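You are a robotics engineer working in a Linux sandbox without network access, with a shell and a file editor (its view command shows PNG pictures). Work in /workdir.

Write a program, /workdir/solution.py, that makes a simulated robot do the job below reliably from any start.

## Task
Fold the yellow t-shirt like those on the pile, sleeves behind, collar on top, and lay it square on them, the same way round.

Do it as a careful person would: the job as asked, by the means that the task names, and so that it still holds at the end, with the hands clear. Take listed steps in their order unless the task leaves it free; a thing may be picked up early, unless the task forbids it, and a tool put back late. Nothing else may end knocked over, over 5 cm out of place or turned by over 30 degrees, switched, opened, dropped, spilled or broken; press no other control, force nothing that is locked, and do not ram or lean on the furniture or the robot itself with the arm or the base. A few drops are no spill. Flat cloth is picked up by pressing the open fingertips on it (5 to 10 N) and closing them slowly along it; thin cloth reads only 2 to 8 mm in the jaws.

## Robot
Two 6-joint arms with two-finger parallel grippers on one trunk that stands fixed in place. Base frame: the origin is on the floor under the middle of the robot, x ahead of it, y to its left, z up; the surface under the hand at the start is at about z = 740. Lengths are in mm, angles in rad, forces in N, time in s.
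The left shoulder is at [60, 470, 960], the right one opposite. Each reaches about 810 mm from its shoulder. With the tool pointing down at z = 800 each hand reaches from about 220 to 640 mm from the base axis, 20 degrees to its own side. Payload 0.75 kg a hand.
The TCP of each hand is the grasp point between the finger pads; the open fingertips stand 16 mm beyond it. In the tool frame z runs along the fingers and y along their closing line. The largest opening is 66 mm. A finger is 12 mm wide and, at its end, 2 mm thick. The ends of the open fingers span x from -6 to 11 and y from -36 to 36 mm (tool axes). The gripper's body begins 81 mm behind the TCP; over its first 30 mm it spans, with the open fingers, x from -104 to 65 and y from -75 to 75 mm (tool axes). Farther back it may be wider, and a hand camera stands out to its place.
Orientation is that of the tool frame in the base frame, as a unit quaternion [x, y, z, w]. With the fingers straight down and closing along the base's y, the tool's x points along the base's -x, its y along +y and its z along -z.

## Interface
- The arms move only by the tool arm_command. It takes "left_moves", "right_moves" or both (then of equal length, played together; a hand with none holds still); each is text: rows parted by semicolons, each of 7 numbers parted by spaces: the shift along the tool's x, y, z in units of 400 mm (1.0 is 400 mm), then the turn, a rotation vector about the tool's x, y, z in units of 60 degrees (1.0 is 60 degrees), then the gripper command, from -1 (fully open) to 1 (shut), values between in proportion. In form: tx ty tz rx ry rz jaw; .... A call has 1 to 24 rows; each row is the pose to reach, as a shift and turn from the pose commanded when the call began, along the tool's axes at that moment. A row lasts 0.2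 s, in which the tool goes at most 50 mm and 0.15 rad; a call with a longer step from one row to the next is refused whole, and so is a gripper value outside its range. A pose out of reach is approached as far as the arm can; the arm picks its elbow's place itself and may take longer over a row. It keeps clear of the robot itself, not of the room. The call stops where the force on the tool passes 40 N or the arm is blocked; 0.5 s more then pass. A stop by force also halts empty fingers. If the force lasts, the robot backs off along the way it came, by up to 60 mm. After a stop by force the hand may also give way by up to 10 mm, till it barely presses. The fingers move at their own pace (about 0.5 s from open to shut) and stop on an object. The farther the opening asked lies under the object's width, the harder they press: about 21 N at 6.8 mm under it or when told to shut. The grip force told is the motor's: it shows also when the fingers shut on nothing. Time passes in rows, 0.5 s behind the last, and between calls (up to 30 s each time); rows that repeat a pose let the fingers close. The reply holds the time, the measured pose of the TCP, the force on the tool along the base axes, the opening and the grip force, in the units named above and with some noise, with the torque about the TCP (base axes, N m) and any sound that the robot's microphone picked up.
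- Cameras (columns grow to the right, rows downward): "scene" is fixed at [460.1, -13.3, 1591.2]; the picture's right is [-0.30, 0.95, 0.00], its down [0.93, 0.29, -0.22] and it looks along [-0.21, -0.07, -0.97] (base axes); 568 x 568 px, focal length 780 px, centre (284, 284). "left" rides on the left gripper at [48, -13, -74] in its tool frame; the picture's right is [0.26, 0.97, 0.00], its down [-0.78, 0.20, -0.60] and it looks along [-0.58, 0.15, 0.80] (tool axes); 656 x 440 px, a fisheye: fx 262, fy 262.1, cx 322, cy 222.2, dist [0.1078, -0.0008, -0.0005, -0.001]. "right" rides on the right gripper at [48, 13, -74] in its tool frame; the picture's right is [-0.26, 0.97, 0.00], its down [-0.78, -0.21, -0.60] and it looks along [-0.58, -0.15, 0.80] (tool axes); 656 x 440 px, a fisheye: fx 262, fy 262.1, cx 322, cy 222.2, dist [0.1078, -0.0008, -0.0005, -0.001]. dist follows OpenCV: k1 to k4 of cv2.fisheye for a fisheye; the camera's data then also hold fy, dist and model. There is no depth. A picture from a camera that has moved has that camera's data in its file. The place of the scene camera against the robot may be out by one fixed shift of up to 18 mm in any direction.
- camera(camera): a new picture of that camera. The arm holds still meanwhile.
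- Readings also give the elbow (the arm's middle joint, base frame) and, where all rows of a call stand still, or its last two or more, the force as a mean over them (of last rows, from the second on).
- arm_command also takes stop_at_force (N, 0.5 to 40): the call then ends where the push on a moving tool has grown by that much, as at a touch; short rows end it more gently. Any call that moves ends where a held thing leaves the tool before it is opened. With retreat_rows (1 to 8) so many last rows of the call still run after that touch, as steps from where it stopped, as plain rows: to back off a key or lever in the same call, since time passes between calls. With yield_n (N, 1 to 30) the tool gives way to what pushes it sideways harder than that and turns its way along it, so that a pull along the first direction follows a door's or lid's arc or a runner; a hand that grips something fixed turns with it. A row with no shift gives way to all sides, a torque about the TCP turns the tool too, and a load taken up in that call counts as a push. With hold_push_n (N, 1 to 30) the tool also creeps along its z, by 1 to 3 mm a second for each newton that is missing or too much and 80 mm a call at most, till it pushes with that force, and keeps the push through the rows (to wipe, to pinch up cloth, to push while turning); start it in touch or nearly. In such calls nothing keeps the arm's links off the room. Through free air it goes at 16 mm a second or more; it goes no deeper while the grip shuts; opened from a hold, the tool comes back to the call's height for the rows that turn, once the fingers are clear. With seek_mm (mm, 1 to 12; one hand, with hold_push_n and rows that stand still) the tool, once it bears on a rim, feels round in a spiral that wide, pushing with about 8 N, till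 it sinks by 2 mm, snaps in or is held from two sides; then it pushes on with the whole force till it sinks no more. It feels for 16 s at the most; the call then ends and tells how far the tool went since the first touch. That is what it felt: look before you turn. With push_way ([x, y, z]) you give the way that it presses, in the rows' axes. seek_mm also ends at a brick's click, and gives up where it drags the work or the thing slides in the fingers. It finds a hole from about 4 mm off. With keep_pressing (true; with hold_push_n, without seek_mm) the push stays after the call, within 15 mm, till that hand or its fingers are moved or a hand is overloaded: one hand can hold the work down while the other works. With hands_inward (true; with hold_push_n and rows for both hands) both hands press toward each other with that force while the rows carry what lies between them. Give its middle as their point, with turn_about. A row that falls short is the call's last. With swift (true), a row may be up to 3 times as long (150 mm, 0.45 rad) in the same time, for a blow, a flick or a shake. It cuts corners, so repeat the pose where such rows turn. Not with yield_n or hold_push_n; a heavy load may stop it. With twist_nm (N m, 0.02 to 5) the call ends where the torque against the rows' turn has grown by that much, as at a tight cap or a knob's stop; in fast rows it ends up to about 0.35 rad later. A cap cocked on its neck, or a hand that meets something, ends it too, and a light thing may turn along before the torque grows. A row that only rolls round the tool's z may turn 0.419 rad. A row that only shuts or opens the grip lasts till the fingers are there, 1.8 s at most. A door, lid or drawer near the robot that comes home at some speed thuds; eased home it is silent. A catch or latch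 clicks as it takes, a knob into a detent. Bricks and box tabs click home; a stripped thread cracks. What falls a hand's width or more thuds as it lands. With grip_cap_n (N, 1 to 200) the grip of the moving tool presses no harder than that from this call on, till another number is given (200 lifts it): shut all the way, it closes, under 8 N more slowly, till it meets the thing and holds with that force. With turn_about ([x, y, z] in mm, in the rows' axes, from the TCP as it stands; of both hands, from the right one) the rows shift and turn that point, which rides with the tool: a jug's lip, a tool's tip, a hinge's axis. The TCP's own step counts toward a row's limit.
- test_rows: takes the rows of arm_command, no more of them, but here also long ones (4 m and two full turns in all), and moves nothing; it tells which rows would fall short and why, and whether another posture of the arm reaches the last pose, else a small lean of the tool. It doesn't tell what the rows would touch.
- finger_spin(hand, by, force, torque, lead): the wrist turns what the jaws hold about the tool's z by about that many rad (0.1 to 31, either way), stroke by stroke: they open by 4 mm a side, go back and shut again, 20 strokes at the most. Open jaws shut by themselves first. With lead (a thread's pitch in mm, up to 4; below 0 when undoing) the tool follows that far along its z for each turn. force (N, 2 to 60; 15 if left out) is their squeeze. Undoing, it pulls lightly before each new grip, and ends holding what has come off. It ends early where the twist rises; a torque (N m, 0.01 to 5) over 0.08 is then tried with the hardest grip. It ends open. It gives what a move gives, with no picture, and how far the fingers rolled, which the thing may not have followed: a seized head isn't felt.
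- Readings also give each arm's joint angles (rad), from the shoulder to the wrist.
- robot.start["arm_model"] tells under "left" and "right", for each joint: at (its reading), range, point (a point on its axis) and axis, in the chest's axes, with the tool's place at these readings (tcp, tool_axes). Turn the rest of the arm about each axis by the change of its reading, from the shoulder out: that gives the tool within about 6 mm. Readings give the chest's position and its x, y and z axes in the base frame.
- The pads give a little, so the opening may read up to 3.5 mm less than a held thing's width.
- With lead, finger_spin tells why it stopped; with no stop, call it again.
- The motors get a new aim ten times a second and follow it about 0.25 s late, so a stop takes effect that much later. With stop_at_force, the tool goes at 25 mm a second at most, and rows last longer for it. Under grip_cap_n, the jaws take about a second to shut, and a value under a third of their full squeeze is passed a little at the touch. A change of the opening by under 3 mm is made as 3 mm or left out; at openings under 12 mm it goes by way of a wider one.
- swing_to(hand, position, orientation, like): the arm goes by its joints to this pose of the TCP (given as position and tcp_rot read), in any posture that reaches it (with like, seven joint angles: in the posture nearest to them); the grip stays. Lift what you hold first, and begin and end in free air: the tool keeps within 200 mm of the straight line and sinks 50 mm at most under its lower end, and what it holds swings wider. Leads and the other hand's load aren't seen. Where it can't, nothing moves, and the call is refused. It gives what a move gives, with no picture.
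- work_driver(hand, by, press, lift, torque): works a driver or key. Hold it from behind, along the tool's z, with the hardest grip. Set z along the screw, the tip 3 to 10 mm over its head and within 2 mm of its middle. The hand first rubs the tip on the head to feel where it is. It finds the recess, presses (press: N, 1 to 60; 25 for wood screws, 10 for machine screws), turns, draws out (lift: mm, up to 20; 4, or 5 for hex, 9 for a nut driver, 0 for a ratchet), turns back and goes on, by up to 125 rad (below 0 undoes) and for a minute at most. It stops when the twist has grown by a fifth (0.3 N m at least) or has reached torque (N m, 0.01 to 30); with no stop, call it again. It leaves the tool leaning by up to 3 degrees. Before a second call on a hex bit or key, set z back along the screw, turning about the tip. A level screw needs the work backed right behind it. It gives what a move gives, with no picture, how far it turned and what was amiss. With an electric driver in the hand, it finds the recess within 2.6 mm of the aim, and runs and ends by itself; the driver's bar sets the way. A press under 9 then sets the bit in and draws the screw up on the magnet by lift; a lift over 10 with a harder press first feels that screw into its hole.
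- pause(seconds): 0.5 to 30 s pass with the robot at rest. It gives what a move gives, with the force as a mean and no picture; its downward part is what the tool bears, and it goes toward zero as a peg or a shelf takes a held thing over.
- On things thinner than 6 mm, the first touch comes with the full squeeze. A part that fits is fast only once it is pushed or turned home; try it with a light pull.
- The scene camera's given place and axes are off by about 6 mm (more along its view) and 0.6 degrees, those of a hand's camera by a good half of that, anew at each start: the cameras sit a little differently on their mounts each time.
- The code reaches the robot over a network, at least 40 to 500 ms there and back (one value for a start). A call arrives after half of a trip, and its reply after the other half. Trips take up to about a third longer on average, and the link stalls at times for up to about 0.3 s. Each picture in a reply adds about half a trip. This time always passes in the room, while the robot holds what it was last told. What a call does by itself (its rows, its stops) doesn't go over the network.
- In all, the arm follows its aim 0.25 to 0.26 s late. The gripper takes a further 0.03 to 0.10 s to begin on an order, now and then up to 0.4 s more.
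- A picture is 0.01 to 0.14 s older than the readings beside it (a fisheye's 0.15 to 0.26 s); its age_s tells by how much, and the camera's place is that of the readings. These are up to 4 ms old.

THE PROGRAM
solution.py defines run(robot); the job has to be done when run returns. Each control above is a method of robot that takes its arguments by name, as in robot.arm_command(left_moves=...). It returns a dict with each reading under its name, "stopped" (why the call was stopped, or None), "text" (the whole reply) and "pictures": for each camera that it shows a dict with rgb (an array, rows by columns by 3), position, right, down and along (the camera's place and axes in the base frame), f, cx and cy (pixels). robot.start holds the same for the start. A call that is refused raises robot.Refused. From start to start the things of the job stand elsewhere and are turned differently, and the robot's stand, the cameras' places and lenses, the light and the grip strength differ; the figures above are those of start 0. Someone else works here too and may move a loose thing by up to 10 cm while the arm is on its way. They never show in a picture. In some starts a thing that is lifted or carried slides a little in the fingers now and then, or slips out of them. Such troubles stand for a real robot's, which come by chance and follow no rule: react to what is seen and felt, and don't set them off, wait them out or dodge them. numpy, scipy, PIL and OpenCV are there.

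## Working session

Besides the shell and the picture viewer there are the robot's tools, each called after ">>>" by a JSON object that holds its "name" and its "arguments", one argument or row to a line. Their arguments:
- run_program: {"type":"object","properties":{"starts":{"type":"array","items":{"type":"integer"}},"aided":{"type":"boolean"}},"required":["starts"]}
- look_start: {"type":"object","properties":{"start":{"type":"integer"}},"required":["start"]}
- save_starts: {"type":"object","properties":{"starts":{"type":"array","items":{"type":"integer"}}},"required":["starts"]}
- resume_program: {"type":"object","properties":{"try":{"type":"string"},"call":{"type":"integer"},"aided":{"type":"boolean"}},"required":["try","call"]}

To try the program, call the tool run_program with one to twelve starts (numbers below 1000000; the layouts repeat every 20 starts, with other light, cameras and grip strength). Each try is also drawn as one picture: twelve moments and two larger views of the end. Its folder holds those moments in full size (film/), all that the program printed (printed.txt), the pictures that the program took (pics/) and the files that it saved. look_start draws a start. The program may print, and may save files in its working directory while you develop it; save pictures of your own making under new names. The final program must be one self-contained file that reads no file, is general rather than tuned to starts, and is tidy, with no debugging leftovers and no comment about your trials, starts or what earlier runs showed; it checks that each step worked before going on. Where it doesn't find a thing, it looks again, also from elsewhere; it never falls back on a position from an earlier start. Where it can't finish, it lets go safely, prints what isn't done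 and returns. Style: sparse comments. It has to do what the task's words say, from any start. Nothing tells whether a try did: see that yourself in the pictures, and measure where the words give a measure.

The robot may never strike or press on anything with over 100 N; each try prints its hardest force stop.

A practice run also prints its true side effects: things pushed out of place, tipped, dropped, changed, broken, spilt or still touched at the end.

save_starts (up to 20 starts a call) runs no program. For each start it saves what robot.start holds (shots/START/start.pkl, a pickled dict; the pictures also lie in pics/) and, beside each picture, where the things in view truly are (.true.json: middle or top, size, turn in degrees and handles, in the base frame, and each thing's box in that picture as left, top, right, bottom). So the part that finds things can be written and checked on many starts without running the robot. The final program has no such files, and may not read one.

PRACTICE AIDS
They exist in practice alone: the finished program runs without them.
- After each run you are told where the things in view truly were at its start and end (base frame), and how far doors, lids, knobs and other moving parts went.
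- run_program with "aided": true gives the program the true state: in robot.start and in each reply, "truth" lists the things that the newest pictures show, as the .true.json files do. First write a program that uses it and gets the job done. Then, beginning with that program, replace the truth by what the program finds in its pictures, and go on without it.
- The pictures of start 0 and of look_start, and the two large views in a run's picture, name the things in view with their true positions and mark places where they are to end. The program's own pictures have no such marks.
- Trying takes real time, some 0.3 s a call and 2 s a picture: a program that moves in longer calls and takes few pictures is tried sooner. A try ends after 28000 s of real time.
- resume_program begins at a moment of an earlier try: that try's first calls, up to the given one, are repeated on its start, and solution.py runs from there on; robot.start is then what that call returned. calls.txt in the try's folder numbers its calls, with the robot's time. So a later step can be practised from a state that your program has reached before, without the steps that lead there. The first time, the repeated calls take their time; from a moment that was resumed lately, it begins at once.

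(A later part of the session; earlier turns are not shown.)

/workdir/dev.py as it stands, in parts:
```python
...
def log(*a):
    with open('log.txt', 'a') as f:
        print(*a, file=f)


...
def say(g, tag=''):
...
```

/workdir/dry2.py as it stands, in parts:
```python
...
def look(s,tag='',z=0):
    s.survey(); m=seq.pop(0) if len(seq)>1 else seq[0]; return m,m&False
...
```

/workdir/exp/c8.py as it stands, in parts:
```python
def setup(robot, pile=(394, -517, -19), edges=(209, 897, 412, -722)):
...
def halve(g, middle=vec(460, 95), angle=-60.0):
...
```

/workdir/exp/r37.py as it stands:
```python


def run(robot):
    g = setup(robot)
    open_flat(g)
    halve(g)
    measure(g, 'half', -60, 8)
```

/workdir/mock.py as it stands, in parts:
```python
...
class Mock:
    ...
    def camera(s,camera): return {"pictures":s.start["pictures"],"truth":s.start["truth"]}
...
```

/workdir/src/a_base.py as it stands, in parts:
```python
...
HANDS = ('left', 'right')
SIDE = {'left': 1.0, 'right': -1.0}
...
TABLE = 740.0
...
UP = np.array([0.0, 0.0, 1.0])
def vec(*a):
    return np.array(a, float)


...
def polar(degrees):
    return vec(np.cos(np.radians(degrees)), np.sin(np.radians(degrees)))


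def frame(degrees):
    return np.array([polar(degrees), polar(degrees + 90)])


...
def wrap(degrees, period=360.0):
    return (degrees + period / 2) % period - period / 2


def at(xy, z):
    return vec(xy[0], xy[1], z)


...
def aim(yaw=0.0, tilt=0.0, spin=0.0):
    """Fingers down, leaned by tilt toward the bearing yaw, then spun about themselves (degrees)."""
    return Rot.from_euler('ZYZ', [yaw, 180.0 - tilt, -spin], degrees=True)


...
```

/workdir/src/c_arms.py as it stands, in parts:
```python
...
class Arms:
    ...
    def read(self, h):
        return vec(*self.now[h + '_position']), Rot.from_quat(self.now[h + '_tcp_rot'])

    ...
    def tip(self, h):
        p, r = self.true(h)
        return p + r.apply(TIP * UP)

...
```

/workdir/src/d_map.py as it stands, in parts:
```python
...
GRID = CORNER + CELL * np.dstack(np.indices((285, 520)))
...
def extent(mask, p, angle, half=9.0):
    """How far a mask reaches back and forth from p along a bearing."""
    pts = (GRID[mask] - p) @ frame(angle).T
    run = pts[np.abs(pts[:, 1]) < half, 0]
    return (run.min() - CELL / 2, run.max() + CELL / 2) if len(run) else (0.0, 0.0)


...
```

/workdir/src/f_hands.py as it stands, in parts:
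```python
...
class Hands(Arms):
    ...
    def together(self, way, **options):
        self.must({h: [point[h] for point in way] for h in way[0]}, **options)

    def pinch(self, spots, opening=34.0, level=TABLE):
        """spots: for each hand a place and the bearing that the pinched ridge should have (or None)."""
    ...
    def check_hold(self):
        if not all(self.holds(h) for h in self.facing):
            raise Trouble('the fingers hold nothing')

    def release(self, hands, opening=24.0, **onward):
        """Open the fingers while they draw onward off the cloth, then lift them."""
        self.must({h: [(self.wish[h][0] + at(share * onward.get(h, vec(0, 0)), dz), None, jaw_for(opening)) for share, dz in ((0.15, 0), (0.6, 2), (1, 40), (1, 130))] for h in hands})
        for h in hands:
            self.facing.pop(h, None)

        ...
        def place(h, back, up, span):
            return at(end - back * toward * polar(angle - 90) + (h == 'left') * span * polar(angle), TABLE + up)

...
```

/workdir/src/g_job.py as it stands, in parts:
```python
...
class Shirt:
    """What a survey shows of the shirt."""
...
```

View /workdir/start0/pics/000_scene.png

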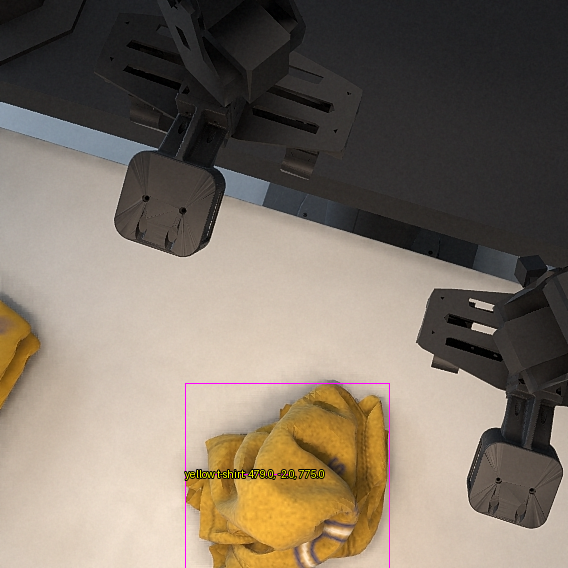

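```bash
cd /workdir && ls runs | tail -8; head -c 1500 runs/041*/log.txt; cat show.py; cat recs.py; cat build.py; ls v | head -30; cat dry2.py
```

```text
034_start17
035_start17
036_start17
037_start17
038_start17
039_start17
040_start17
041_start17
sync left stopped in row 2 (left hand): the force on the tool changed by as much as was asked; the commanded pose now lies on the row's line, as far along as the tool got
sync right stopped in row 1 (right hand): the force on the tool changed by as much as was asked; the commanded pose now lies on the row's line, as far along as the tool got
[202.4 19s] look 0 open area 143 | l [ 271  297 1233] d[ 1 -3 -2] F[ 4 -5 10] w0.0 | r [ 270 -129 1226] d[ 1  2 -8] F[ 1  0 -4] w0.0
     own [[561, 351, 744], [286, 334, 752], [373, -14, 741], [683, -7, 746]] neck [433, -110, 742] open 0.81 top 767.0
   lie [ 90. 133. -86. 283.  95.] misfit 0.057 up True collar -86
import sys
from recs import *
# show.py RUN_startN [x0 x1 y0 y1]: all records and scene pictures of one try
d='runs/'+sys.argv[1]; a=[int(v) for v in sys.argv[2:6]] or [200,720,-280,420]
ims=[draw(r,'',2.2,X=a[:2],Y=a[2:]) for r in load(d)]
h,w=ims[0].shape[:2]
for f in sorted(glob.glob(d+'/pics/*scene.png')):
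    im=np.zeros_like(ims[0]); m=min(h,w); im[:m,:m]=cv2.resize(cv2.imread(f),(m,m),interpolation=cv2.INTER_AREA); ims.append(im)
sheet(ims,3)
import sys,glob,pickle,cv2,numpy as np,os
X=(130,850); Y=(-330,650)
def cell(p): return (int((Y[1]-p[1])/3),int((X[1]-p[0])/3))
def draw(r,title='',k=1.0,X=X,Y=Y,truth=True):
    i0,i1=int((X[0]-120)/3),int((X[1]-120)/3); j0,j1=int((Y[0]+780)/3),int((Y[1]+780)/3)
    im=r['rgb'][i0:i1,j0:j1][::-1,::-1,::-1].copy(); m=r['mask'][i0:i1,j0:j1][::-1,::-1].astype(np.uint8)
    im=cv2.resize(im,None,fx=k,fy=k,interpolation=cv2.INTER_CUBIC if k>1 else cv2.INTER_AREA)
    f=lambda p:(int(((780+0)*0+(-780+3*(j1-1))-p[1])/3*k+k/2),int(((120+3*(i1-1))-p[0])/3*k+k/2))
    cs=cv2.findContours(cv2.resize(m,None,fx=k,fy=k,interpolation=cv2.INTER_NEAREST),cv2.RETR_EXTERNAL,cv2.CHAIN_APPROX_NONE)[0]
    cv2.drawContours(im,cs,-1,(0,120,0),1)
    for t in r['truth'] if truth else []:
        if t['name']=='yellow t-shirt':
            for n,p in zip('HHSSN',t['own_corners']+[t['neck']]): cv2.putText(im,n,(f(p)[0]-4,f(p)[1]+4),0,0.4,(255,0,0),1)
    for p in r['marks']:
        if p.ndim==1: cv2.drawMarker(im,f(p),(0,0,255),cv2.MARKER_TILTED_CROSS,8,2)
        else: cv2.polylines(im,[np.int32([f(q) for q in p])],True,(255,0,255),1)
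    cv2.putText(im,title+' '+r['tag'],(3,13),0,0.45,(0,255,255),1)
    return im
def load(d): return [pickle.load(open(f,'rb')) for f in sorted(glob.glob(d+'/rec*.pkl'))]
def sheet(ims,cols,out='v/m.png'):
    ims=list(ims)
    while len(ims)%cols: ims.append(np.zeros_like(ims[0]))
    cv2.imwrite(out,np.vstack([np.hstack(ims[i:i+cols]) for i in range(0,len(ims),cols)]))
if __name__=='__main__':
    # recs.py RUN starts(comma|all) tags(comma|all) cols scale
    run,starts,tags,cols,k=sys.argv[1],sys.argv[2],sys.argv[3],int(sys.argv[4]),float(sys.argv[5])
    ds=sorted(glob.glob(f'runs/{run}_*')) if starts=='all' else [glob.glob(f'runs/{run}_start{s}')[0] for s in starts.split(',')]
    ims=[]
    for d in ds:
        R=load(d)
        for i,r in enumerate(R):
            if tags=='all' or r['tag'] in tags.split(',') or (tags=='last' and i==len(R)-1): ims.append(draw(r,f"{d.split('start')[-1]}:{i}",k))
    print(len(ims)); sheet(ims,cols)
import sys,glob,re
# build.py final | build.py dev [exp file]
parts=[open(f).read() for f in sorted(glob.glob('/workdir/src/[a-z]_*.py'))]
s=''.join(parts)
if sys.argv[1]=='final':
    s=''.join(l for l in s.splitlines(True) if not l.rstrip().endswith('#dev'))
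else:
    s+=open('/workdir/dev.py').read()
    for f in sys.argv[2:]: s+=open(f).read()
open('/workdir/solution.py','w').write(s)
print(len(s.splitlines()),'lines')
a.png
all_left.png
all_right.png
all_scene.png
claim0
claim1
claim2
claim3
claim4
claim5
m.png
import mock,os,sys,numpy as np
os.makedirs('/tmp/mock',exist_ok=True); os.chdir('/tmp/mock'); os.system('rm -f log.txt rec*')
ns={}; exec(compile(open('/workdir/solution.py').read(),'solution.py','exec'),ns); globals().update({k:v for k,v in ns.items() if k[0]!='_'})
ns['record']=lambda *a,**k:None
ns['Arms'].view=lambda s,h:None
def rect(c,a,l,w): return (np.abs((GRID-c)@frame(a).T)<(l/2,w/2)).all(-1)
def lie_mask(a,b,pa,pb):
    sl=bearing(b-a); off=-((a-MIDDLE)@polar(sl+90)); l=Lie(sl,off,bearing(pb-pa),0,0); l=Lie(sl,off,bearing(pb-pa),*(pa-l.place(a)))
    return l.distance(GRID)<0
seq=eval(sys.argv[1])
def look(s,tag='',z=0):
    s.survey(); m=seq.pop(0) if len(seq)>1 else seq[0]; return m,m&False
ns['Job'].look=look
od=ns['Arms'].order
def order(s,h,tip,r):
    p,q=od(s,h,tip,r); d=norm(p+q.apply(16*UP)-tip)
    if d>14: log('   SHORT',h,tip.round(),round(d))
    return p,q
ns['Arms'].order=order
sy=ns['say']
def say(g,tag=''):
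    sy(g,tag); log('      ',{h:(g.wish[h][1].apply(UP).round(2),g.read(h)[1].apply(UP).round(2),round(bearing(g.read(h)[1].apply((0,1,0)))-90)) for h in HANDS})
ns['say']=say
m=mock.Mock(13); ns['run'](m); print(m.t,m.n)
```

```bash
cd /workdir && python - <<'E'
s=open('exp/c8.py').read()
s=s[:s.index('CUFF = ')]
s+='''def halve(g, middle=vec(450, 95), angle=-70.0, v=232.0):
    shirt = Shirt(*g.look('flat'))
    spots = {'left': shirt.lie.place(vec(148 * shirt.far, v)), 'right': shirt.lie.place(vec(-110 * shirt.far, v))}
    across = shirt.collar + 90
    for h in HANDS:
        near, far = extent(shirt.mask, spots[h], across)
        spots[h] = spots[h] + (far - 24 if h == 'left' else near + 24) * polar(across)
    g.pinch({'left': (spots['left'], across), 'right': (spots['right'], aim(across, -10))})
    span, turn = g.span() + 14, wrap(angle - shirt.collar)
    r = {h: Rot.from_euler('z', turn, degrees=True) * g.wish[h][1] for h in HANDS}

    def pose(ahead, up, less=0):
        return {h: (at(middle + vec(ahead, SIDE[h] * (span - less) / 2) @ frame(angle), TABLE + up), r[h]) for h in HANDS}

    g.together([{h: (g.wish[h][0] + 70 * UP,) for h in HANDS}, pose(0, 270), pose(190, 290)], rest=1)
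    say(g, 'hang')
    g.together([pose(190, 250), pose(-60, 30), pose(-100, 14), pose(-112, 10, 14)], step=40, rest=1)
    say(g, 'halved')
    g.check_hold()
    g.release(HANDS)


def half_frame(g, tag, middle, angle, z=8):
    mask, printed = g.look(tag, TABLE + z)
    centre = GRID[printed & mask].mean(0)
    for _ in range(2):
        us = np.arange(-90.0, 91, 15)
        back = [extent(mask, centre + u * polar(angle + 90), angle, 6.0)[0] for u in us]
        slope, at0 = np.polyfit(us, back, 1)
        angle -= np.degrees(np.arctan(slope))
    origin = centre + at0 * polar(angle)
    log('   ', tag, 'origin', origin.round(), round(angle), 'print', round(-at0), 'length', round(extent(mask, origin, angle, 70.0)[1]),
        [np.round(extent(mask, origin + s * polar(angle), angle + 90)).astype(int).tolist() for s in (15, 40, 80, 120, 160, 185, 215)])
    return mask, origin, angle


ALONG = {'left': 22.0, 'right': 186.0}


def lean_in(angle, left=25.0, right=22.0):
    return {'left': aim(angle, left), 'right': aim(angle + 180, right)}


def near_side(g, origin, angle, to, goal, level=TABLE, u=113.0, opening=50.0):
    r = lean_in(angle)
    g.pinch({h: (origin + vec(ALONG[h], -u) @ frame(angle), r[h]) for h in HANDS}, opening)
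    s = {h: (g.tip(h)[:2] - origin) @ polar(angle) - 5 * SIDE[h] for h in HANDS}
    r = lean_in(goal)

    def pose(back, up):
        return {h: (at(to + vec(s[h] - 118, back - 107) @ frame(goal), level + up), r[h]) for h in HANDS}

    hang = pose(390, 400)
    g.together([{h: (at(g.wish[h][0][:2] + 30 * polar(angle + 90), TABLE + 80),) for h in HANDS},
                {h: (at(g.wish[h][0][:2] + 220 * polar(angle + 90), level + 340),) for h in HANDS}, hang], rest=2)
    say(g, 'hang')
    g.check_hold()
    g.together([pose(380, 340), pose(50, 30), pose(14, 16), pose(0, 14)], step=40, rest=1)
    say(g, 'near laid')
    g.check_hold()
    g.release(HANDS)


def far_side(g, mask, origin, angle, level=TABLE, width=212.0, opening=50.0, drag=30.0):
    r = lean_in(angle, 33.0)
    out = polar(angle + 90)
    spots = {h: origin + ALONG[h] * polar(angle) for h in HANDS}
    spots = {h: p + (extent(mask, p - 12 * SIDE[h] * -polar(angle), angle + 90)[0] + width + 4) * out for h, p in spots.items()}
    g.pinch({h: (spots[h], r[h]) for h in HANDS}, opening, level)
    start = {h: g.tip(h)[:2] - 5 * SIDE[h] * polar(angle) for h in HANDS}
    g.together([{h: (at(start[h] - back * out, level + up),) for h in HANDS}
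                for back, up in ((5, 45), (35, 110), (95, 170), (150, 190), (155, 175), (30, 34), (-10, 20), (-drag, 16))], step=35, rest=1)
    say(g, 'tucked')
    g.check_hold()
    g.release(HANDS)
'''
open('exp/c8.py','w').write(s)
open('exp/r37.py','w').write('''

def run(robot):
    g = setup(robot)
    halve(g)
    mask, origin, angle = half_frame(g, 'half', vec(450, 95), -70.0)
    near_side(g, origin, angle, vec(385, -150), -70.0)
    mask, origin, angle = half_frame(g, 'near', vec(385, -150), -70.0, 10)
    far_side(g, mask, origin, angle)
    half_frame(g, 'packet', vec(385, -150), -70.0, 14)
    g.robot.camera(camera='scene')
''')
E
cat exp/_err.py | cut -c1-200; python build.py dev exp/_err.py exp/c8.py exp/r37.py; cat mock.py | head -80
```

```text
ERROR = {'left': np.array([-0.000733, 0.004013, 0.002719, 0.024444, -0.011691, 0.024202, -0.004686, 0.003492, 0.003244, -1.704854, -3.066619, 3.828771]), 'right': np.array([0.002362, 0.003427, -0.0089
1224 lines
import pickle,sys,numpy as np,runpy,os,copy,json
from scipy.spatial.transform import Rotation as Rot
class Refused(Exception): pass
class Mock:
    Refused=Refused
    def __init__(s,n=12):
        s.start=pickle.load(open(f'/workdir/shots/{n}/start.pkl','rb'))
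        s.start['truth']=json.load(open(f'/workdir/shots/{n}/pics/000_scene.true.json'))['things']
        s.st=dict(s.start); s.t=0; s.n=0
    def arm_command(s,**k):
        s.st=dict(s.st); s.n+=1
        for h in ('left','right'):
            if h+'_moves' not in k: continue
            rows=np.array([[float(x) for x in r.split()] for r in k[h+'_moves'].split(';')])
            assert len(rows)<=24 and rows.shape[1]==7 and abs(rows[:,6]).max()<=1
            P=np.vstack([np.zeros(3),rows[:,:3]*400]); R=Rot.from_rotvec(np.vstack([np.zeros(3),rows[:,3:6]*np.pi/3]))
            m=3 if k.get('swift') else 1
            assert np.linalg.norm(np.diff(P,axis=0),axis=1).max()<=50*m and (R[:-1].inv()*R[1:]).magnitude().max()<=0.15*m,'step'
            r0=Rot.from_quat(s.st[h+'_tcp_rot'])
            s.st[h+'_position']=list(np.array(s.st[h+'_position'])+r0.apply(P[-1])); s.st[h+'_tcp_rot']=list((r0*R[-1]).as_quat())
            s.st[h+'_grip_width']=max(4.0,33*(1-rows[-1,6]))
        s.t+=len(rows)*0.2+0.6; s.st['clock']=s.t; s.st['stopped']='x' if k.get('stop_at_force') else None
        return s.st
    def camera(s,camera): return {"pictures":s.start["pictures"],"truth":s.start["truth"]}
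    def pause(s,seconds): s.t+=seconds; return s.st
if __name__=='__main__':
    os.makedirs('/tmp/mock',exist_ok=True); os.chdir('/tmp/mock')
    if os.path.exists('log.txt'): os.remove('log.txt')
    m=Mock(int(sys.argv[1]) if len(sys.argv)>1 else 12); runpy.run_path('/workdir/solution.py')['run'](m); print('ok',m.t,m.n)
```

```bash
cd /workdir && sed -i 's/    s.survey(); m=seq.pop(0) if len(seq)>1 else seq\[0\]; return m,m&False/    s.survey(); m=seq.pop(0) if len(seq)>1 else seq[0]; return m,(norm(GRID-GRID[m].mean(0))<30)/' dry2.py && python dry2.py "[Lie(90,133,-86,283,95).distance(GRID)<0, rect(vec(450,95),-70,236,340), rect(vec(385,-150)+32*polar(20),-70,236,278), rect(vec(385,-150),-70,236,212)]" && cut -c1-220 /tmp/mock/log.txt
```

```text
69.8 25
sync left x
sync right x
   lie [ 90. 130. -86. 284.  95.] misfit 0.011 up False collar -86
[9.8 6s] down | l [556 117 722] d[0 0 0] F[0 0 0] w33.9999 | r [304  87 723] d[0 0 0] F[-1  0  0] w33.9999
     own [[365, 218, 742], [440, 239, 741], [465, 119, 741], [382, 287, 743]] neck [540, 168, 742] open 0.17 top 868.0
       {'left': (array([ 0.21,  0.01, -0.98]), array([ 0.19,  0.  , -0.98]), 6), 'right': (array([-0.17, -0.01, -0.98]), array([-0.09,  0.14, -0.99]), 1)}
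[11.8 6s] pinched | l [556 117 713] d[0 0 0] F[0 0 0] w4.0 | r [304  87 713] d[0 0 0] F[-1  0  0] w4.0
     own [[365, 218, 742], [440, 239, 741], [465, 119, 741], [382, 287, 743]] neck [540, 168, 742] open 0.17 top 868.0
       {'left': (array([ 0.21,  0.01, -0.98]), array([ 0.19,  0.  , -0.98]), 6), 'right': (array([-0.17, -0.01, -0.98]), array([-0.08,  0.15, -0.99]), 1)}
[16.0 6s] hang | l [ 641  -37 1029] d[0 0 0] F[0 0 0] w4.0 | r [ 389 -129 1030] d[0 0 0] F[-1  0  0] w4.0
     own [[365, 218, 742], [440, 239, 741], [465, 119, 741], [382, 287, 743]] neck [540, 168, 742] open 0.17 top 868.0
       {'left': (array([ 0.2 ,  0.07, -0.98]), array([ 0.81, -0.47, -0.34]), 0), 'right': (array([-0.16, -0.06, -0.98]), array([-0.15, -0.07, -0.99]), 16)}
[20.0 6s] halved | l [531 244 750] d[0 0 0] F[0 0 0] w4.0 | r [292 156 750] d[0 0 0] F[-1  0  0] w4.0
     own [[365, 218, 742], [440, 239, 741], [465, 119, 741], [382, 287, 743]] neck [540, 168, 742] open 0.17 top 868.0
       {'left': (array([ 0.2 ,  0.07, -0.98]), array([ 0.18,  0.06, -0.98]), 22), 'right': (array([-0.16, -0.06, -0.98]), array([ 0.02,  0.38, -0.93]), 20)}
    half origin [409. 207.] -70 print 119 length 239 [[-171, 171], [-171, 171], [-171, 171], [-171, 171], [-171, 171], [-171, 171], [-171, 171]]
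[30.4 6s] down | l [305 154 730] d[0 0 0] F[0 0 0] w49.99995 | r [362 -13 725] d[0 0 0] F[-1  0  0] w49.99995
     own [[365, 218, 742], [440, 239, 741], [465, 119, 741], [382, 287, 743]] neck [540, 168, 742] open 0.17 top 868.0
       {'left': (array([ 0.14, -0.4 , -0.91]), array([ 0.06, -0.3 , -0.95]), -67), 'right': (array([-0.13,  0.35, -0.93]), array([-0.12,  0.34, -0.93]), -253)}
[32.4 6s] pinched | l [305 154 721] d[0 0 0] F[0 0 0] w4.0 | r [362 -13 716] d[0 0 0] F[-1  0  0] w4.0
     own [[365, 218, 742], [440, 239, 741], [465, 119, 741], [382, 287, 743]] neck [540, 168, 742] open 0.17 top 868.0
       {'left': (array([ 0.14, -0.4 , -0.91]), array([ 0.05, -0.29, -0.96]), -67), 'right': (array([-0.13,  0.35, -0.93]), array([-0.12,  0.34, -0.93]), -253)}
[38.8 6s] hang | l [ 613   49 1139] d[0 0 0] F[0 0 0] w4.0 | r [ 677 -127 1138] d[0 0 0] F[-1  0  0] w4.0
     own [[365, 218, 742], [440, 239, 741], [465, 119, 741], [382, 287, 743]] neck [540, 168, 742] open 0.17 top 868.0
       {'left': (array([ 0.14, -0.4 , -0.91]), array([ 0.52, -0.7 , -0.48]), -64), 'right': (array([-0.13,  0.35, -0.93]), array([ 0.57,  0.72, -0.4 ]), -264)}
[43.8 6s] near laid | l [247 -84 754] d[0 0 0] F[0 0 0] w4.0 | r [ 311 -260  754] d[0 0 0] F[-1  0  0] w4.0
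     own [[365, 218, 742], [440, 239, 741], [465, 119, 741], [382, 287, 743]] neck [540, 168, 742] open 0.17 top 868.0
       {'left': (array([ 0.14, -0.4 , -0.91]), array([ 0.13, -0.4 , -0.91]), -68), 'right': (array([-0.13,  0.35, -0.93]), array([-0.13,  0.34, -0.93]), -253)}
    near origin [374. -27.] -70 print 119 length 238 [[-140, 140], [-140, 140], [-140, 140], [-140, 140], [-140, 140], [-140, 140], [-140, 140]]
[55.6 7s] down | l [448 -16 722] d[0 0 0] F[0 0 0] w49.99995 | r [ 502 -180  726] d[0 0 0] F[-1  0  0] w49.99995
     own [[365, 218, 742], [440, 239, 741], [465, 119, 741], [382, 287, 743]] neck [540, 168, 742] open 0.17 top 868.0
       {'left': (array([ 0.19, -0.51, -0.84]), array([ 0.18, -0.52, -0.84]), -68), 'right': (array([-0.13,  0.35, -0.93]), array([-0.13,  0.34, -0.93]), -253)}
[57.6 7s] pinched | l [448 -16 713] d[0 0 0] F[0 0 0] w4.0 | r [ 502 -180  717] d[0 0 0] F[-1  0  0] w4.0
     own [[365, 218, 742], [440, 239, 741], [465, 119, 741], [382, 287, 743]] neck [540, 168, 742] open 0.17 top 868.0
       {'left': (array([ 0.19, -0.51, -0.84]), array([ 0.18, -0.52, -0.84]), -68), 'right': (array([-0.13,  0.35, -0.93]), array([-0.13,  0.34, -0.93]), -253)}
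[62.6 7s] tucked | l [475  -1 756] d[0 0 0] F[0 0 0] w4.0 | r [ 532 -175  756] d[0 0 0] F[-1  0  0] w4.0
     own [[365, 218, 742], [440, 239, 741], [465, 119, 741], [382, 287, 743]] neck [540, 168, 742] open 0.17 top 868.0
       {'left': (array([ 0.19, -0.51, -0.84]), array([ 0.18, -0.52, -0.83]), -68), 'right': (array([-0.13,  0.35, -0.93]), array([-0.13,  0.34, -0.93]), -253)}
    packet origin [344. -38.] -70 print 119 length 239 [[-107, 107], [-107, 107], [-107, 107], [-107, 107], [-107, 107], [-107, 107], [-107, 107]]
```

>>> {"name": "resume_program", "arguments": {
  "try": "026_start17",
  "call": 106,
  "aided": true
}}

```text
start 17: the program ran to its end; ended at 291 s after 42 calls; force stops 0; side effects: none; picture: runs/042_start17/film.png
truly, at the start (base frame, mm): yellow t-shirt middle [498.0, -98.0, 775.0], its own corners (two of the hem, then the upper outer ends) [[424.0, -66.0, 742.0], [502.0, -76.0, 741.0], [479.0, -197.0, 741.0], [467.0, -9.0, 743.0]], the middle of its top edge [566.0, -180.0, 742.0], 17% lying open; folded yellow t-shirt middle [395.0, -525.0, 771.0], turned -110.0 degrees; folded yellow t-shirt middle [405.0, -523.0, 750.0], turned -112.0 degrees
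truly, at the end (base frame, mm): yellow t-shirt middle [407.0, -145.0, 753.0], its own corners (two of the hem, then the upper outer ends) [[510.0, -222.0, 745.0], [337.0, -258.0, 743.0], [324.0, -178.0, 753.0], [429.0, -185.0, 741.0]], the middle of its top edge [447.0, -260.0, 744.0], 34% lying open
```

```bash
cd /workdir && cut -c1-230 runs/042_start17/log.txt | head -50; python show.py 042_start17 180 720 -330 380
```

```text
sync left stopped in row 2 (left hand): the force on the tool changed by as much as was asked; the commanded pose now lies on the row's line, as far along as the tool got
sync right stopped in row 1 (right hand): the force on the tool changed by as much as was asked; the commanded pose now lies on the row's line, as far along as the tool got
[202.5 18s] look 0 flat area 143 | l [ 271  298 1233] d[ 1 -2 -2] F[ 4 -5 10] w0.0 | r [ 270 -128 1228] d[ 1  2 -7] F[ 1 -1 -5] w0.0
     own [[561, 351, 744], [286, 334, 752], [373, -14, 741], [683, -7, 746]] neck [433, -110, 742] open 0.81 top 767.0
   lie [ 90. 133. -86. 283.  95.] misfit 0.057 up True collar -86
[209.8 26s] down | l [566 112 741] d[ 3 -4 19] F[-12   9  16] w33.9 | r [308  95 744] d[ 3  7 21] F[-5 -9 13] w33.9
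     own [[564, 350, 744], [285, 335, 752], [373, -12, 741], [684, -7, 746]] neck [431, -109, 742] open 0.81 top 767.0
[212.0 35s] pinched | l [569 111 741] d[ 7 -5 16] F[ 3 -4 15] w7.0 | r [309  98 741] d[ 5 10 19] F[ -5 -10  10] w2.0
     own [[584, 331, 743], [292, 342, 751], [372, 4, 741], [681, -8, 746]] neck [425, -97, 742] open 0.79 top 767.0
[216.2 51s] hang | l [ 643  -37 1021] d[ 0 -1 -7] F[-10  12   0] w3.1 | r [ 388 -128 1017] d[  2   2 -13] F[13 13  5] w2.0
     own [[670, -1, 810], [382, -96, 764], [375, -133, 875], [690, -12, 887]] neck [517, -120, 809] open 0.15 top 1044.0
[220.4 70s] halved | l [533 241 745] d[ 0 -4 -5] F[10 -7  3] w3.1 | r [293 154 754] d[ 3 -1  5] F[ -7 -16   4] w2.0
     own [[646, 62, 742], [371, -32, 742], [318, 10, 749], [645, 158, 741]] neck [474, -21, 756] open 0.48 top 783.0
[227.8 86s] look 1 half area 83 | l [ 272  297 1232] d[ 2 -3 -2] F[ 3 -3  7] w0.0 | r [ 269 -128 1225] d[ -1   2 -10] F[ 1  0 -4] w0.0
     own [[646, 62, 742], [371, -32, 741], [318, 9, 749], [645, 157, 741]] neck [475, -24, 752] open 0.49 top 779.0
    half origin [405. 202.] -68 print 72 length 253 [[-154, 168], [-157, 170], [-180, 205], [-200, 223], [-190, 211], [-158, 189], [-126, 182]]
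[233.9 92s] down | l [309 142 744] d[ 4 -4 14] F[-7  8 22] w49.9 | r [371 -11 745] d[ 4  8 20] F[-6 -9 14] w49.5
     own [[646, 62, 742], [374, -29, 741], [319, 10, 749], [645, 157, 741]] neck [474, -23, 751] open 0.48 top 768.0
[236.2 106s] pinched | l [312 139 743] d[ 8 -6 10] F[ 3 -3 14] w3.5 | r [375  -8 746] d[ 8 11 19] F[ 7  6 13] w8.2
     own [[639, 59, 742], [378, -22, 741], [333, 10, 745], [642, 158, 741]] neck [461, -23, 755] open 0.45 top 777.0
[243.2 144s] hang | l [ 617   41 1131] d[ 0  0 -7] F[-14   8  -7] w3.5 | r [ 677 -115 1113] d[  3   5 -25] F[14  6  2] w7.4
     own [[677, -132, 823], [689, -128, 1104], [660, -70, 1086], [697, -49, 793]] neck [712, -139, 1059] open 0.1 top 1156.0
[248.5 171s] near laid | l [259 -93 759] d[8 0 5] F[2 3 6] w3.5 | r [ 309 -248  751] d[ 1  4 -3] F[ 8  3 -3] w7.0
     own [[550, -209, 742], [308, -262, 741], [312, -182, 757], [619, -112, 750]] neck [388, -270, 747] open 0.43 top 785.0
[262.1 205s] look 2 near area 75 | l [ 272  297 1232] d[ 2 -3 -2] F[ 4 -5 10] w0.0 | r [ 269 -129 1228] d[-1  1 -6] F[-1 -2 -6] w0.0
     own [[550, -209, 742], [297, -259, 741], [312, -182, 758], [619, -113, 750]] neck [391, -271, 744] open 0.44 top 785.0
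    near origin [338. -42.] -68 print 79 length 249 [[-113, 145], [-126, 177], [-127, 211], [-133, 230], [-130, 243], [-121, 219], [-118, 168]]
[268.9 214s] down | l [431 -28 745] d[ 4 -6 23] F[-7  9 18] w49.9 | r [ 491 -175  748] d[ 6  9 21] F[-8 -5 21] w49.9
     own [[552, -206, 742], [298, -259, 741], [313, -182, 757], [620, -111, 750]] neck [398, -270, 746] open 0.44 top 785.0
[271.1 227s] pinched | l [430 -31 745] d[ 4 -9 19] F[-3  2 15] w4.3 | r [ 491 -174  748] d[ 6 10 18] F[-3 -2 15] w5.9
     own [[538, -211, 742], [310, -260, 742], [317, -181, 755], [608, -121, 750]] neck [420, -264, 748] open 0.41 top 780.0
[276.1 254s] tucked | l [454 -15 754] d[-2  0 -2] F[-9  9  4] w4.3 | r [ 518 -162  760] d[-3  5  4] F[-12  -5   2] w5.9
     own [[514, -220, 744], [337, -258, 743], [325, -178, 752], [431, -186, 741]] neck [450, -255, 747] open 0.33 top 783.0
[289.4 291s] look 3 packet area 58 | l [ 272  297 1232] d[ 2 -3 -2] F[ 4 -4 10] w0.0 | r [ 269 -128 1225] d[  0   3 -10] F[ 2  1 -2] w0.0
     own [[510, -222, 745], [337, -258, 743], [324, -178, 753], [429, -185, 741]] neck [447, -260, 744] open 0.34 top 782.0
    packet origin [409. -20.] -83 print 77 length 258 [[-123, 77], [-155, 84], [-163, 100], [-158, 111], [-150, 117], [-140, 127], [-123, 119]]
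```

View /workdir/v/m.png

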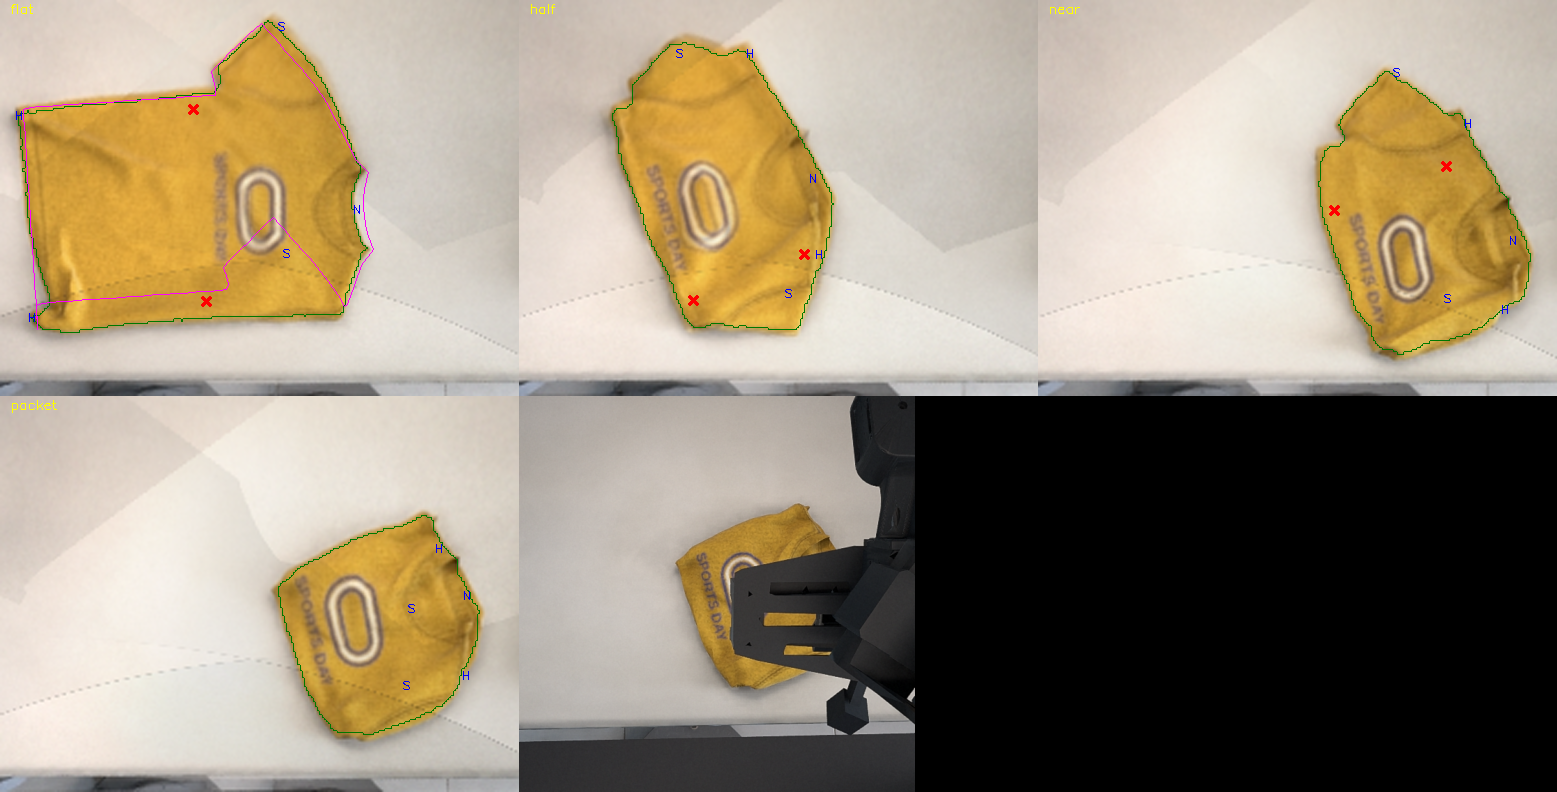

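View /workdir/runs/042_start17/film.png

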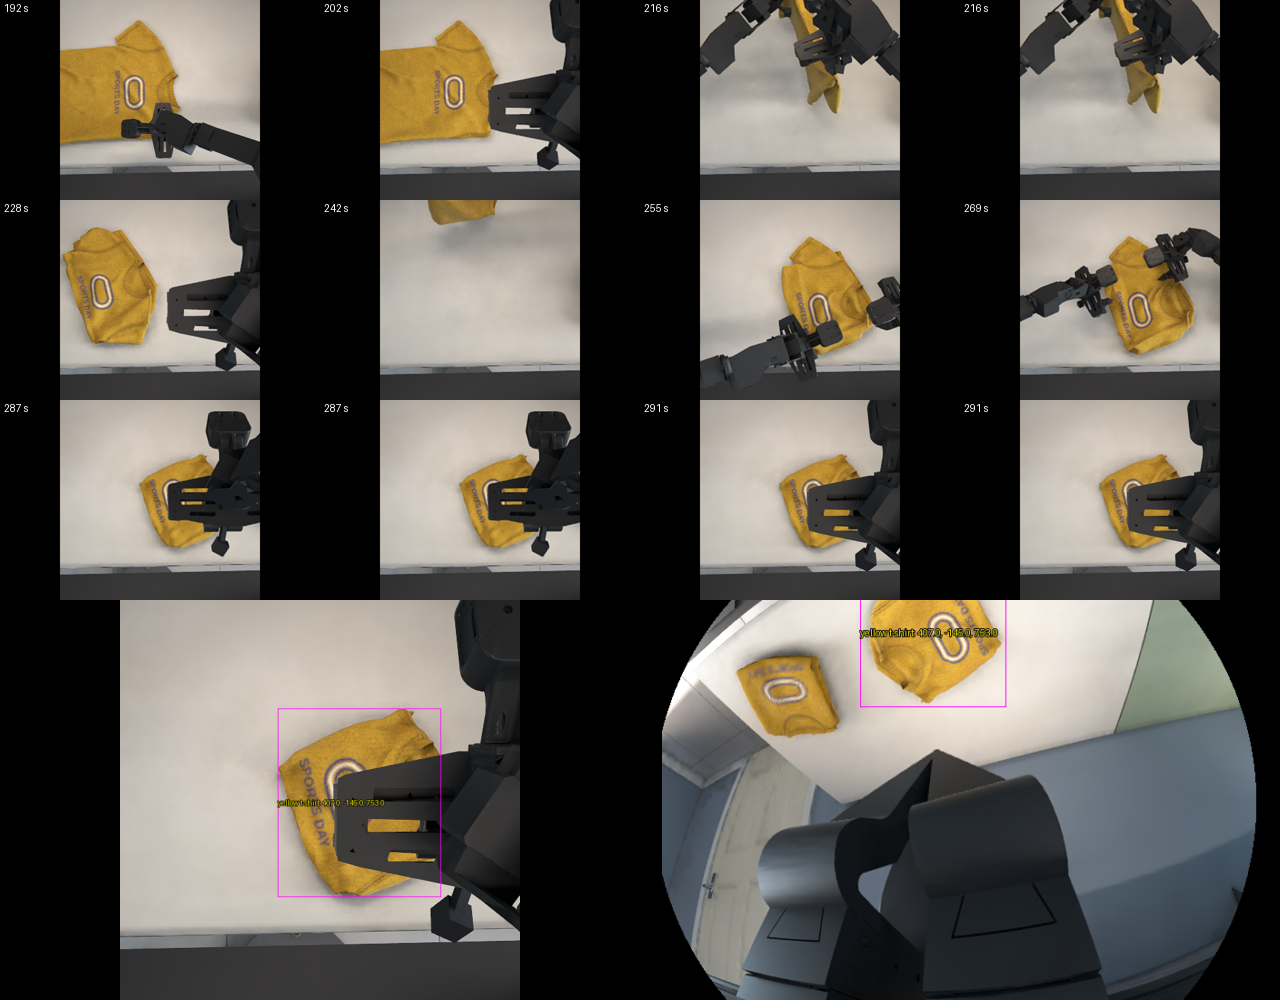

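```bash
cd /workdir && ls runs/042_start17/pics runs/042_start17/film | head -70; cat ends.py; cat mont.py
```

```text
runs/042_start17/film:
00_192s.png
01_202s.png
02_216s.png
03_216s.png
04_228s.png
05_242s.png
06_255s.png
07_269s.png
08_287s.png
09_287s.png
10_291s.png
11_291s.png

runs/042_start17/pics:
138_left.json
138_left.png
139_right.json
139_right.png
142_left.json
142_left.png
143_right.json
143_right.png
151_left.json
151_left.png
152_right.json
152_right.png
155_left.json
155_left.png
156_right.json
156_right.png
166_left.json
166_left.png
167_right.json
167_right.png
169_left.json
169_left.png
170_right.json
170_right.png
178_left.json
178_left.png
179_right.json
179_right.png
181_left.json
181_left.png
182_right.json
182_right.png
183_scene.json
183_scene.png
import sys
from tools import *
import recs
# ends.py RUN: strip, pile before, pile with shirt (magnified top views), for each start
def top(r,c,ang,z,half=175,s=1.25,which=None):
    V=views_of(r); n=int(2*half/s)
    a,b=np.meshgrid(np.linspace(half,-half,n),np.linspace(half,-half,n),indexing='ij')
    P=c+np.dstack([a,b])@frame(ang); acc=np.zeros((n,n,3),np.float32); W=np.zeros((n,n),np.float32)
    for v in V:
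        px=np.float32(v.pixel(np.dstack([P,np.full((n,n),z)])))
        w=cv2.remap(np.float32(v.clear),px,None,cv2.INTER_LINEAR)/(1+(norm(P-v.at[:2])/200)**10)
        acc+=cv2.remap(v.rgb,px,None,cv2.INTER_CUBIC)*w[...,None]; W+=w
    im=acc/(W[...,None]+1e-12); im=np.uint8(np.clip(im*200/np.percentile(im[...,0],90),0,255))[:,:,::-1].copy()
    return im
def rect_on(im,half=175,s=1.25,col=(255,0,0)):
    cv2.rectangle(im,(int((half-107.5)/s),int((half-122)/s)),(int((half+107.5)/s),int((half+122)/s)),col,1); return im
if __name__=='__main__':
    ims=[]
    for d in sorted(glob.glob(f'runs/{sys.argv[1]}_*'),key=lambda d:int(d.split('start')[-1])):
        R=recs.load(d); tags=[r['tag'] for r in R]
        loaded=[i for i,r in enumerate(R) if r['tag']=='pile' and r.get('loaded', i>0 and 'strip' in tags[:i] and r['clock']-R[i-1]['clock']>17)]
        if not loaded: continue
        i=loaded[0]; j=max(k for k in range(i) if tags[k]=='pile') if 'pile' in tags[:i] else i
        q=R[j]['marks'][0]; c=q.mean(0); ang=bearing(q[0]-q[3])
        im=rect_on(top(R[i],c,ang,797)); cv2.putText(im,d.split('start')[-1],(3,15),0,0.5,(255,255,0),1); ims.append(im)
    recs.sheet(ims,5)
import sys,glob,cv2,numpy as np,os
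def mont(files,out,cols=3,w=656):
    ims=[]
    for f in files:
        im=cv2.imread(f) if isinstance(f,str) else f
        h=int(w*440/656)
        s=min(w/im.shape[1],h/im.shape[0]); im=cv2.resize(im,None,fx=s,fy=s,interpolation=cv2.INTER_AREA)
        c=np.zeros((h,w,3),np.uint8); c[:im.shape[0],:im.shape[1]]=im[:h,:w]
        if isinstance(f,str): cv2.putText(c,os.path.basename(f)[:-4],(4,16),0,0.55,(0,0,255),2)
        ims.append(c)
    while len(ims)%cols: ims.append(np.zeros_like(ims[0]))
    cv2.imwrite(out,np.vstack([np.hstack(ims[i:i+cols]) for i in range(0,len(ims),cols)]))
if __name__=='__main__':
    d=sorted(glob.glob(f'runs/{sys.argv[1]}*'))[0]
    fs=[f for f in sorted(glob.glob(d+'/pics/*.png')) if not os.path.basename(f).startswith('000')]
    a=int(sys.argv[2]) if len(sys.argv)>2 else 0; b=int(sys.argv[3]) if len(sys.argv)>3 else None
    cols=int(sys.argv[4]) if len(sys.argv)>4 else 3; w=int(sys.argv[5]) if len(sys.argv)>5 else 560
    print(len(fs)); mont(fs[a:b],'v/m.png',cols,w)
```

```bash
cd /workdir
for s in runs/026_*; do echo "== $s"; grep -h -E "^pile|\] pile" $s/log.txt | sed 's/|.*//' | cut -c1-110; done | head -90; grep -h -A1 "draped" runs/026_*/log.txt | grep own | sed 's/.*open/open/' | head -12
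```

```text
== runs/026_start0
pile [ 479. -420.] -14
== runs/026_start1
pile [ 389. -514.] -17
== runs/026_start10
pile [ 467. -351.] 18
[226.4 1116s] pile [ 412. -218.] 9 expected [ 400. -215.] 8 
[259.9 1344s] pile [ 403. -206.] 9 expected [ 412. -218.] 9 
[277.4 1399s] pile [ 449. -332.] 12 expected [ 467. -351.] 18 
== runs/026_start12
pile [ 471. -232.] 7
[61.2 87s] pile [ 441. -328.] 0 expected [ 440. -330.] 0 
[256.3 1186s] pile [ 406. -229.] 4 expected [ 400. -224.] 8 
[287.3 1400s] pile [ 410. -221.] 4 expected [ 406. -229.] 4 
[301.5 1438s] pile [ 453. -225.] 12 expected [ 471. -232.] 7 
== runs/026_start13
pile [ 424. -187.] 7
[53.0 86s] pile [ 429. -324.] 0 expected [ 424. -331.] 0 
[254.3 1197s] pile [ 401. -221.] 7 expected [ 400. -218.] 8 
[280.9 1371s] pile [ 402. -217.] 8 expected [ 401. -221.] 7 
[296.3 1406s] pile [ 404. -188.] 11 expected [ 412. -189.] 7 
[308.6 1433s] pile [ 416. -187.] 6 expected [ 424. -187.] 7 
== runs/026_start17
pile [ 394. -517.] -19
[263.6 1363s] pile [ 400. -224.] 8 expected [ 400. -224.] 8 
[291.0 1535s] pile [ 390. -240.] 6 expected [ 400. -224.] 8 
[306.9 1583s] pile [ 387. -500.] -23 expected [ 394. -517.] -19 
== runs/026_start18
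pile [ 402. -466.] -25
[220.8 1099s] pile [ 414. -245.] 7 expected [ 400. -221.] 8 
[234.4 1119s] pile [ 400. -221.] 8 expected [ 400. -221.] 8 
[258.3 1287s] pile [ 391. -227.] 6 expected [ 400. -221.] 8 
[272.4 1345s] pile [ 375. -450.] -27 expected [ 402. -466.] -25 
[282.9 1373s] pile [ 386. -454.] -26 expected [ 402. -466.] -25 
== runs/026_start3
pile [ 389. -305.] -15
[49.4 87s] pile [ 386. -340.] -7 expected [ 389. -344.] -5 
[364.4 1770s] pile [ 387. -314.] -9 expected [ 389. -305.] -15 
== runs/026_start4
pile [ 461. -340.] -4
[263.8 1442s] pile [ 421. -227.] 4 expected [ 400. -221.] 8 
[294.2 1599s] pile [ 416. -229.] 3 expected [ 421. -227.] 4 
[307.9 1634s] pile [ 436. -328.] -4 expected [ 461. -340.] -4 
[318.3 1656s] pile [ 440. -330.] -3 expected [ 461. -340.] -4 
[328.6 1675s] pile [ 442. -330.] -4 expected [ 461. -340.] -4 
== runs/026_start5
pile [ 472. -403.] -10
[343.9 1738s] pile [ 431. -227.] 6 expected [ 400. -218.] 8 
[356.2 1754s] pile [ 391. -225.] 9 expected [ 400. -218.] 8 
[385.3 1885s] pile [ 386. -228.] 11 expected [ 391. -225.] 9 
[399.8 1917s] pile [ 449. -395.] -15 expected [ 470. -403.] -10 
[410.9 1936s] pile [ 456. -396.] -13 expected [ 472. -403.] -10 
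== runs/026_start7
pile [ 393. -489.] 9
[269.0 1239s] pile [ 388. -228.] 11 expected [ 400. -221.] 8 
[296.8 1421s] pile [ 376. -223.] 12 expected [ 388. -228.] 11 
[315.5 1497s] pile [ 382. -485.] 2 expected [ 393. -489.] 9 
== runs/026_start8
pile [ 487. -315.] -7
[312.9 1653s] pile [ 457. -225.] 4 expected [ 443. -224.] 8 
[326.9 1670s] pile [ 388. -231.] 7 expected [ 400. -224.] 8 
[355.1 1779s] pile [ 383. -222.] 8 expected [ 388. -231.] 7 
[369.3 1812s] pile [ 456. -234.] 4 expected [ 487. -270.] -7 
[384.4 1841s] pile [ 475. -291.] -14 expected [ 487. -315.] -7 
[399.1 1868s] pile [ 473. -297.] -10 expected [ 481. -314.] -7 
open 0.28 top 823.0
open 0.3 top 820.0
open 0.29 top 833.0
open 0.25 top 830.0
open 0.26 top 834.0
open 0.27 top 823.0
open 0.29 top 830.0
open 0.3 top 822.0
open 0.3 top 823.0
```

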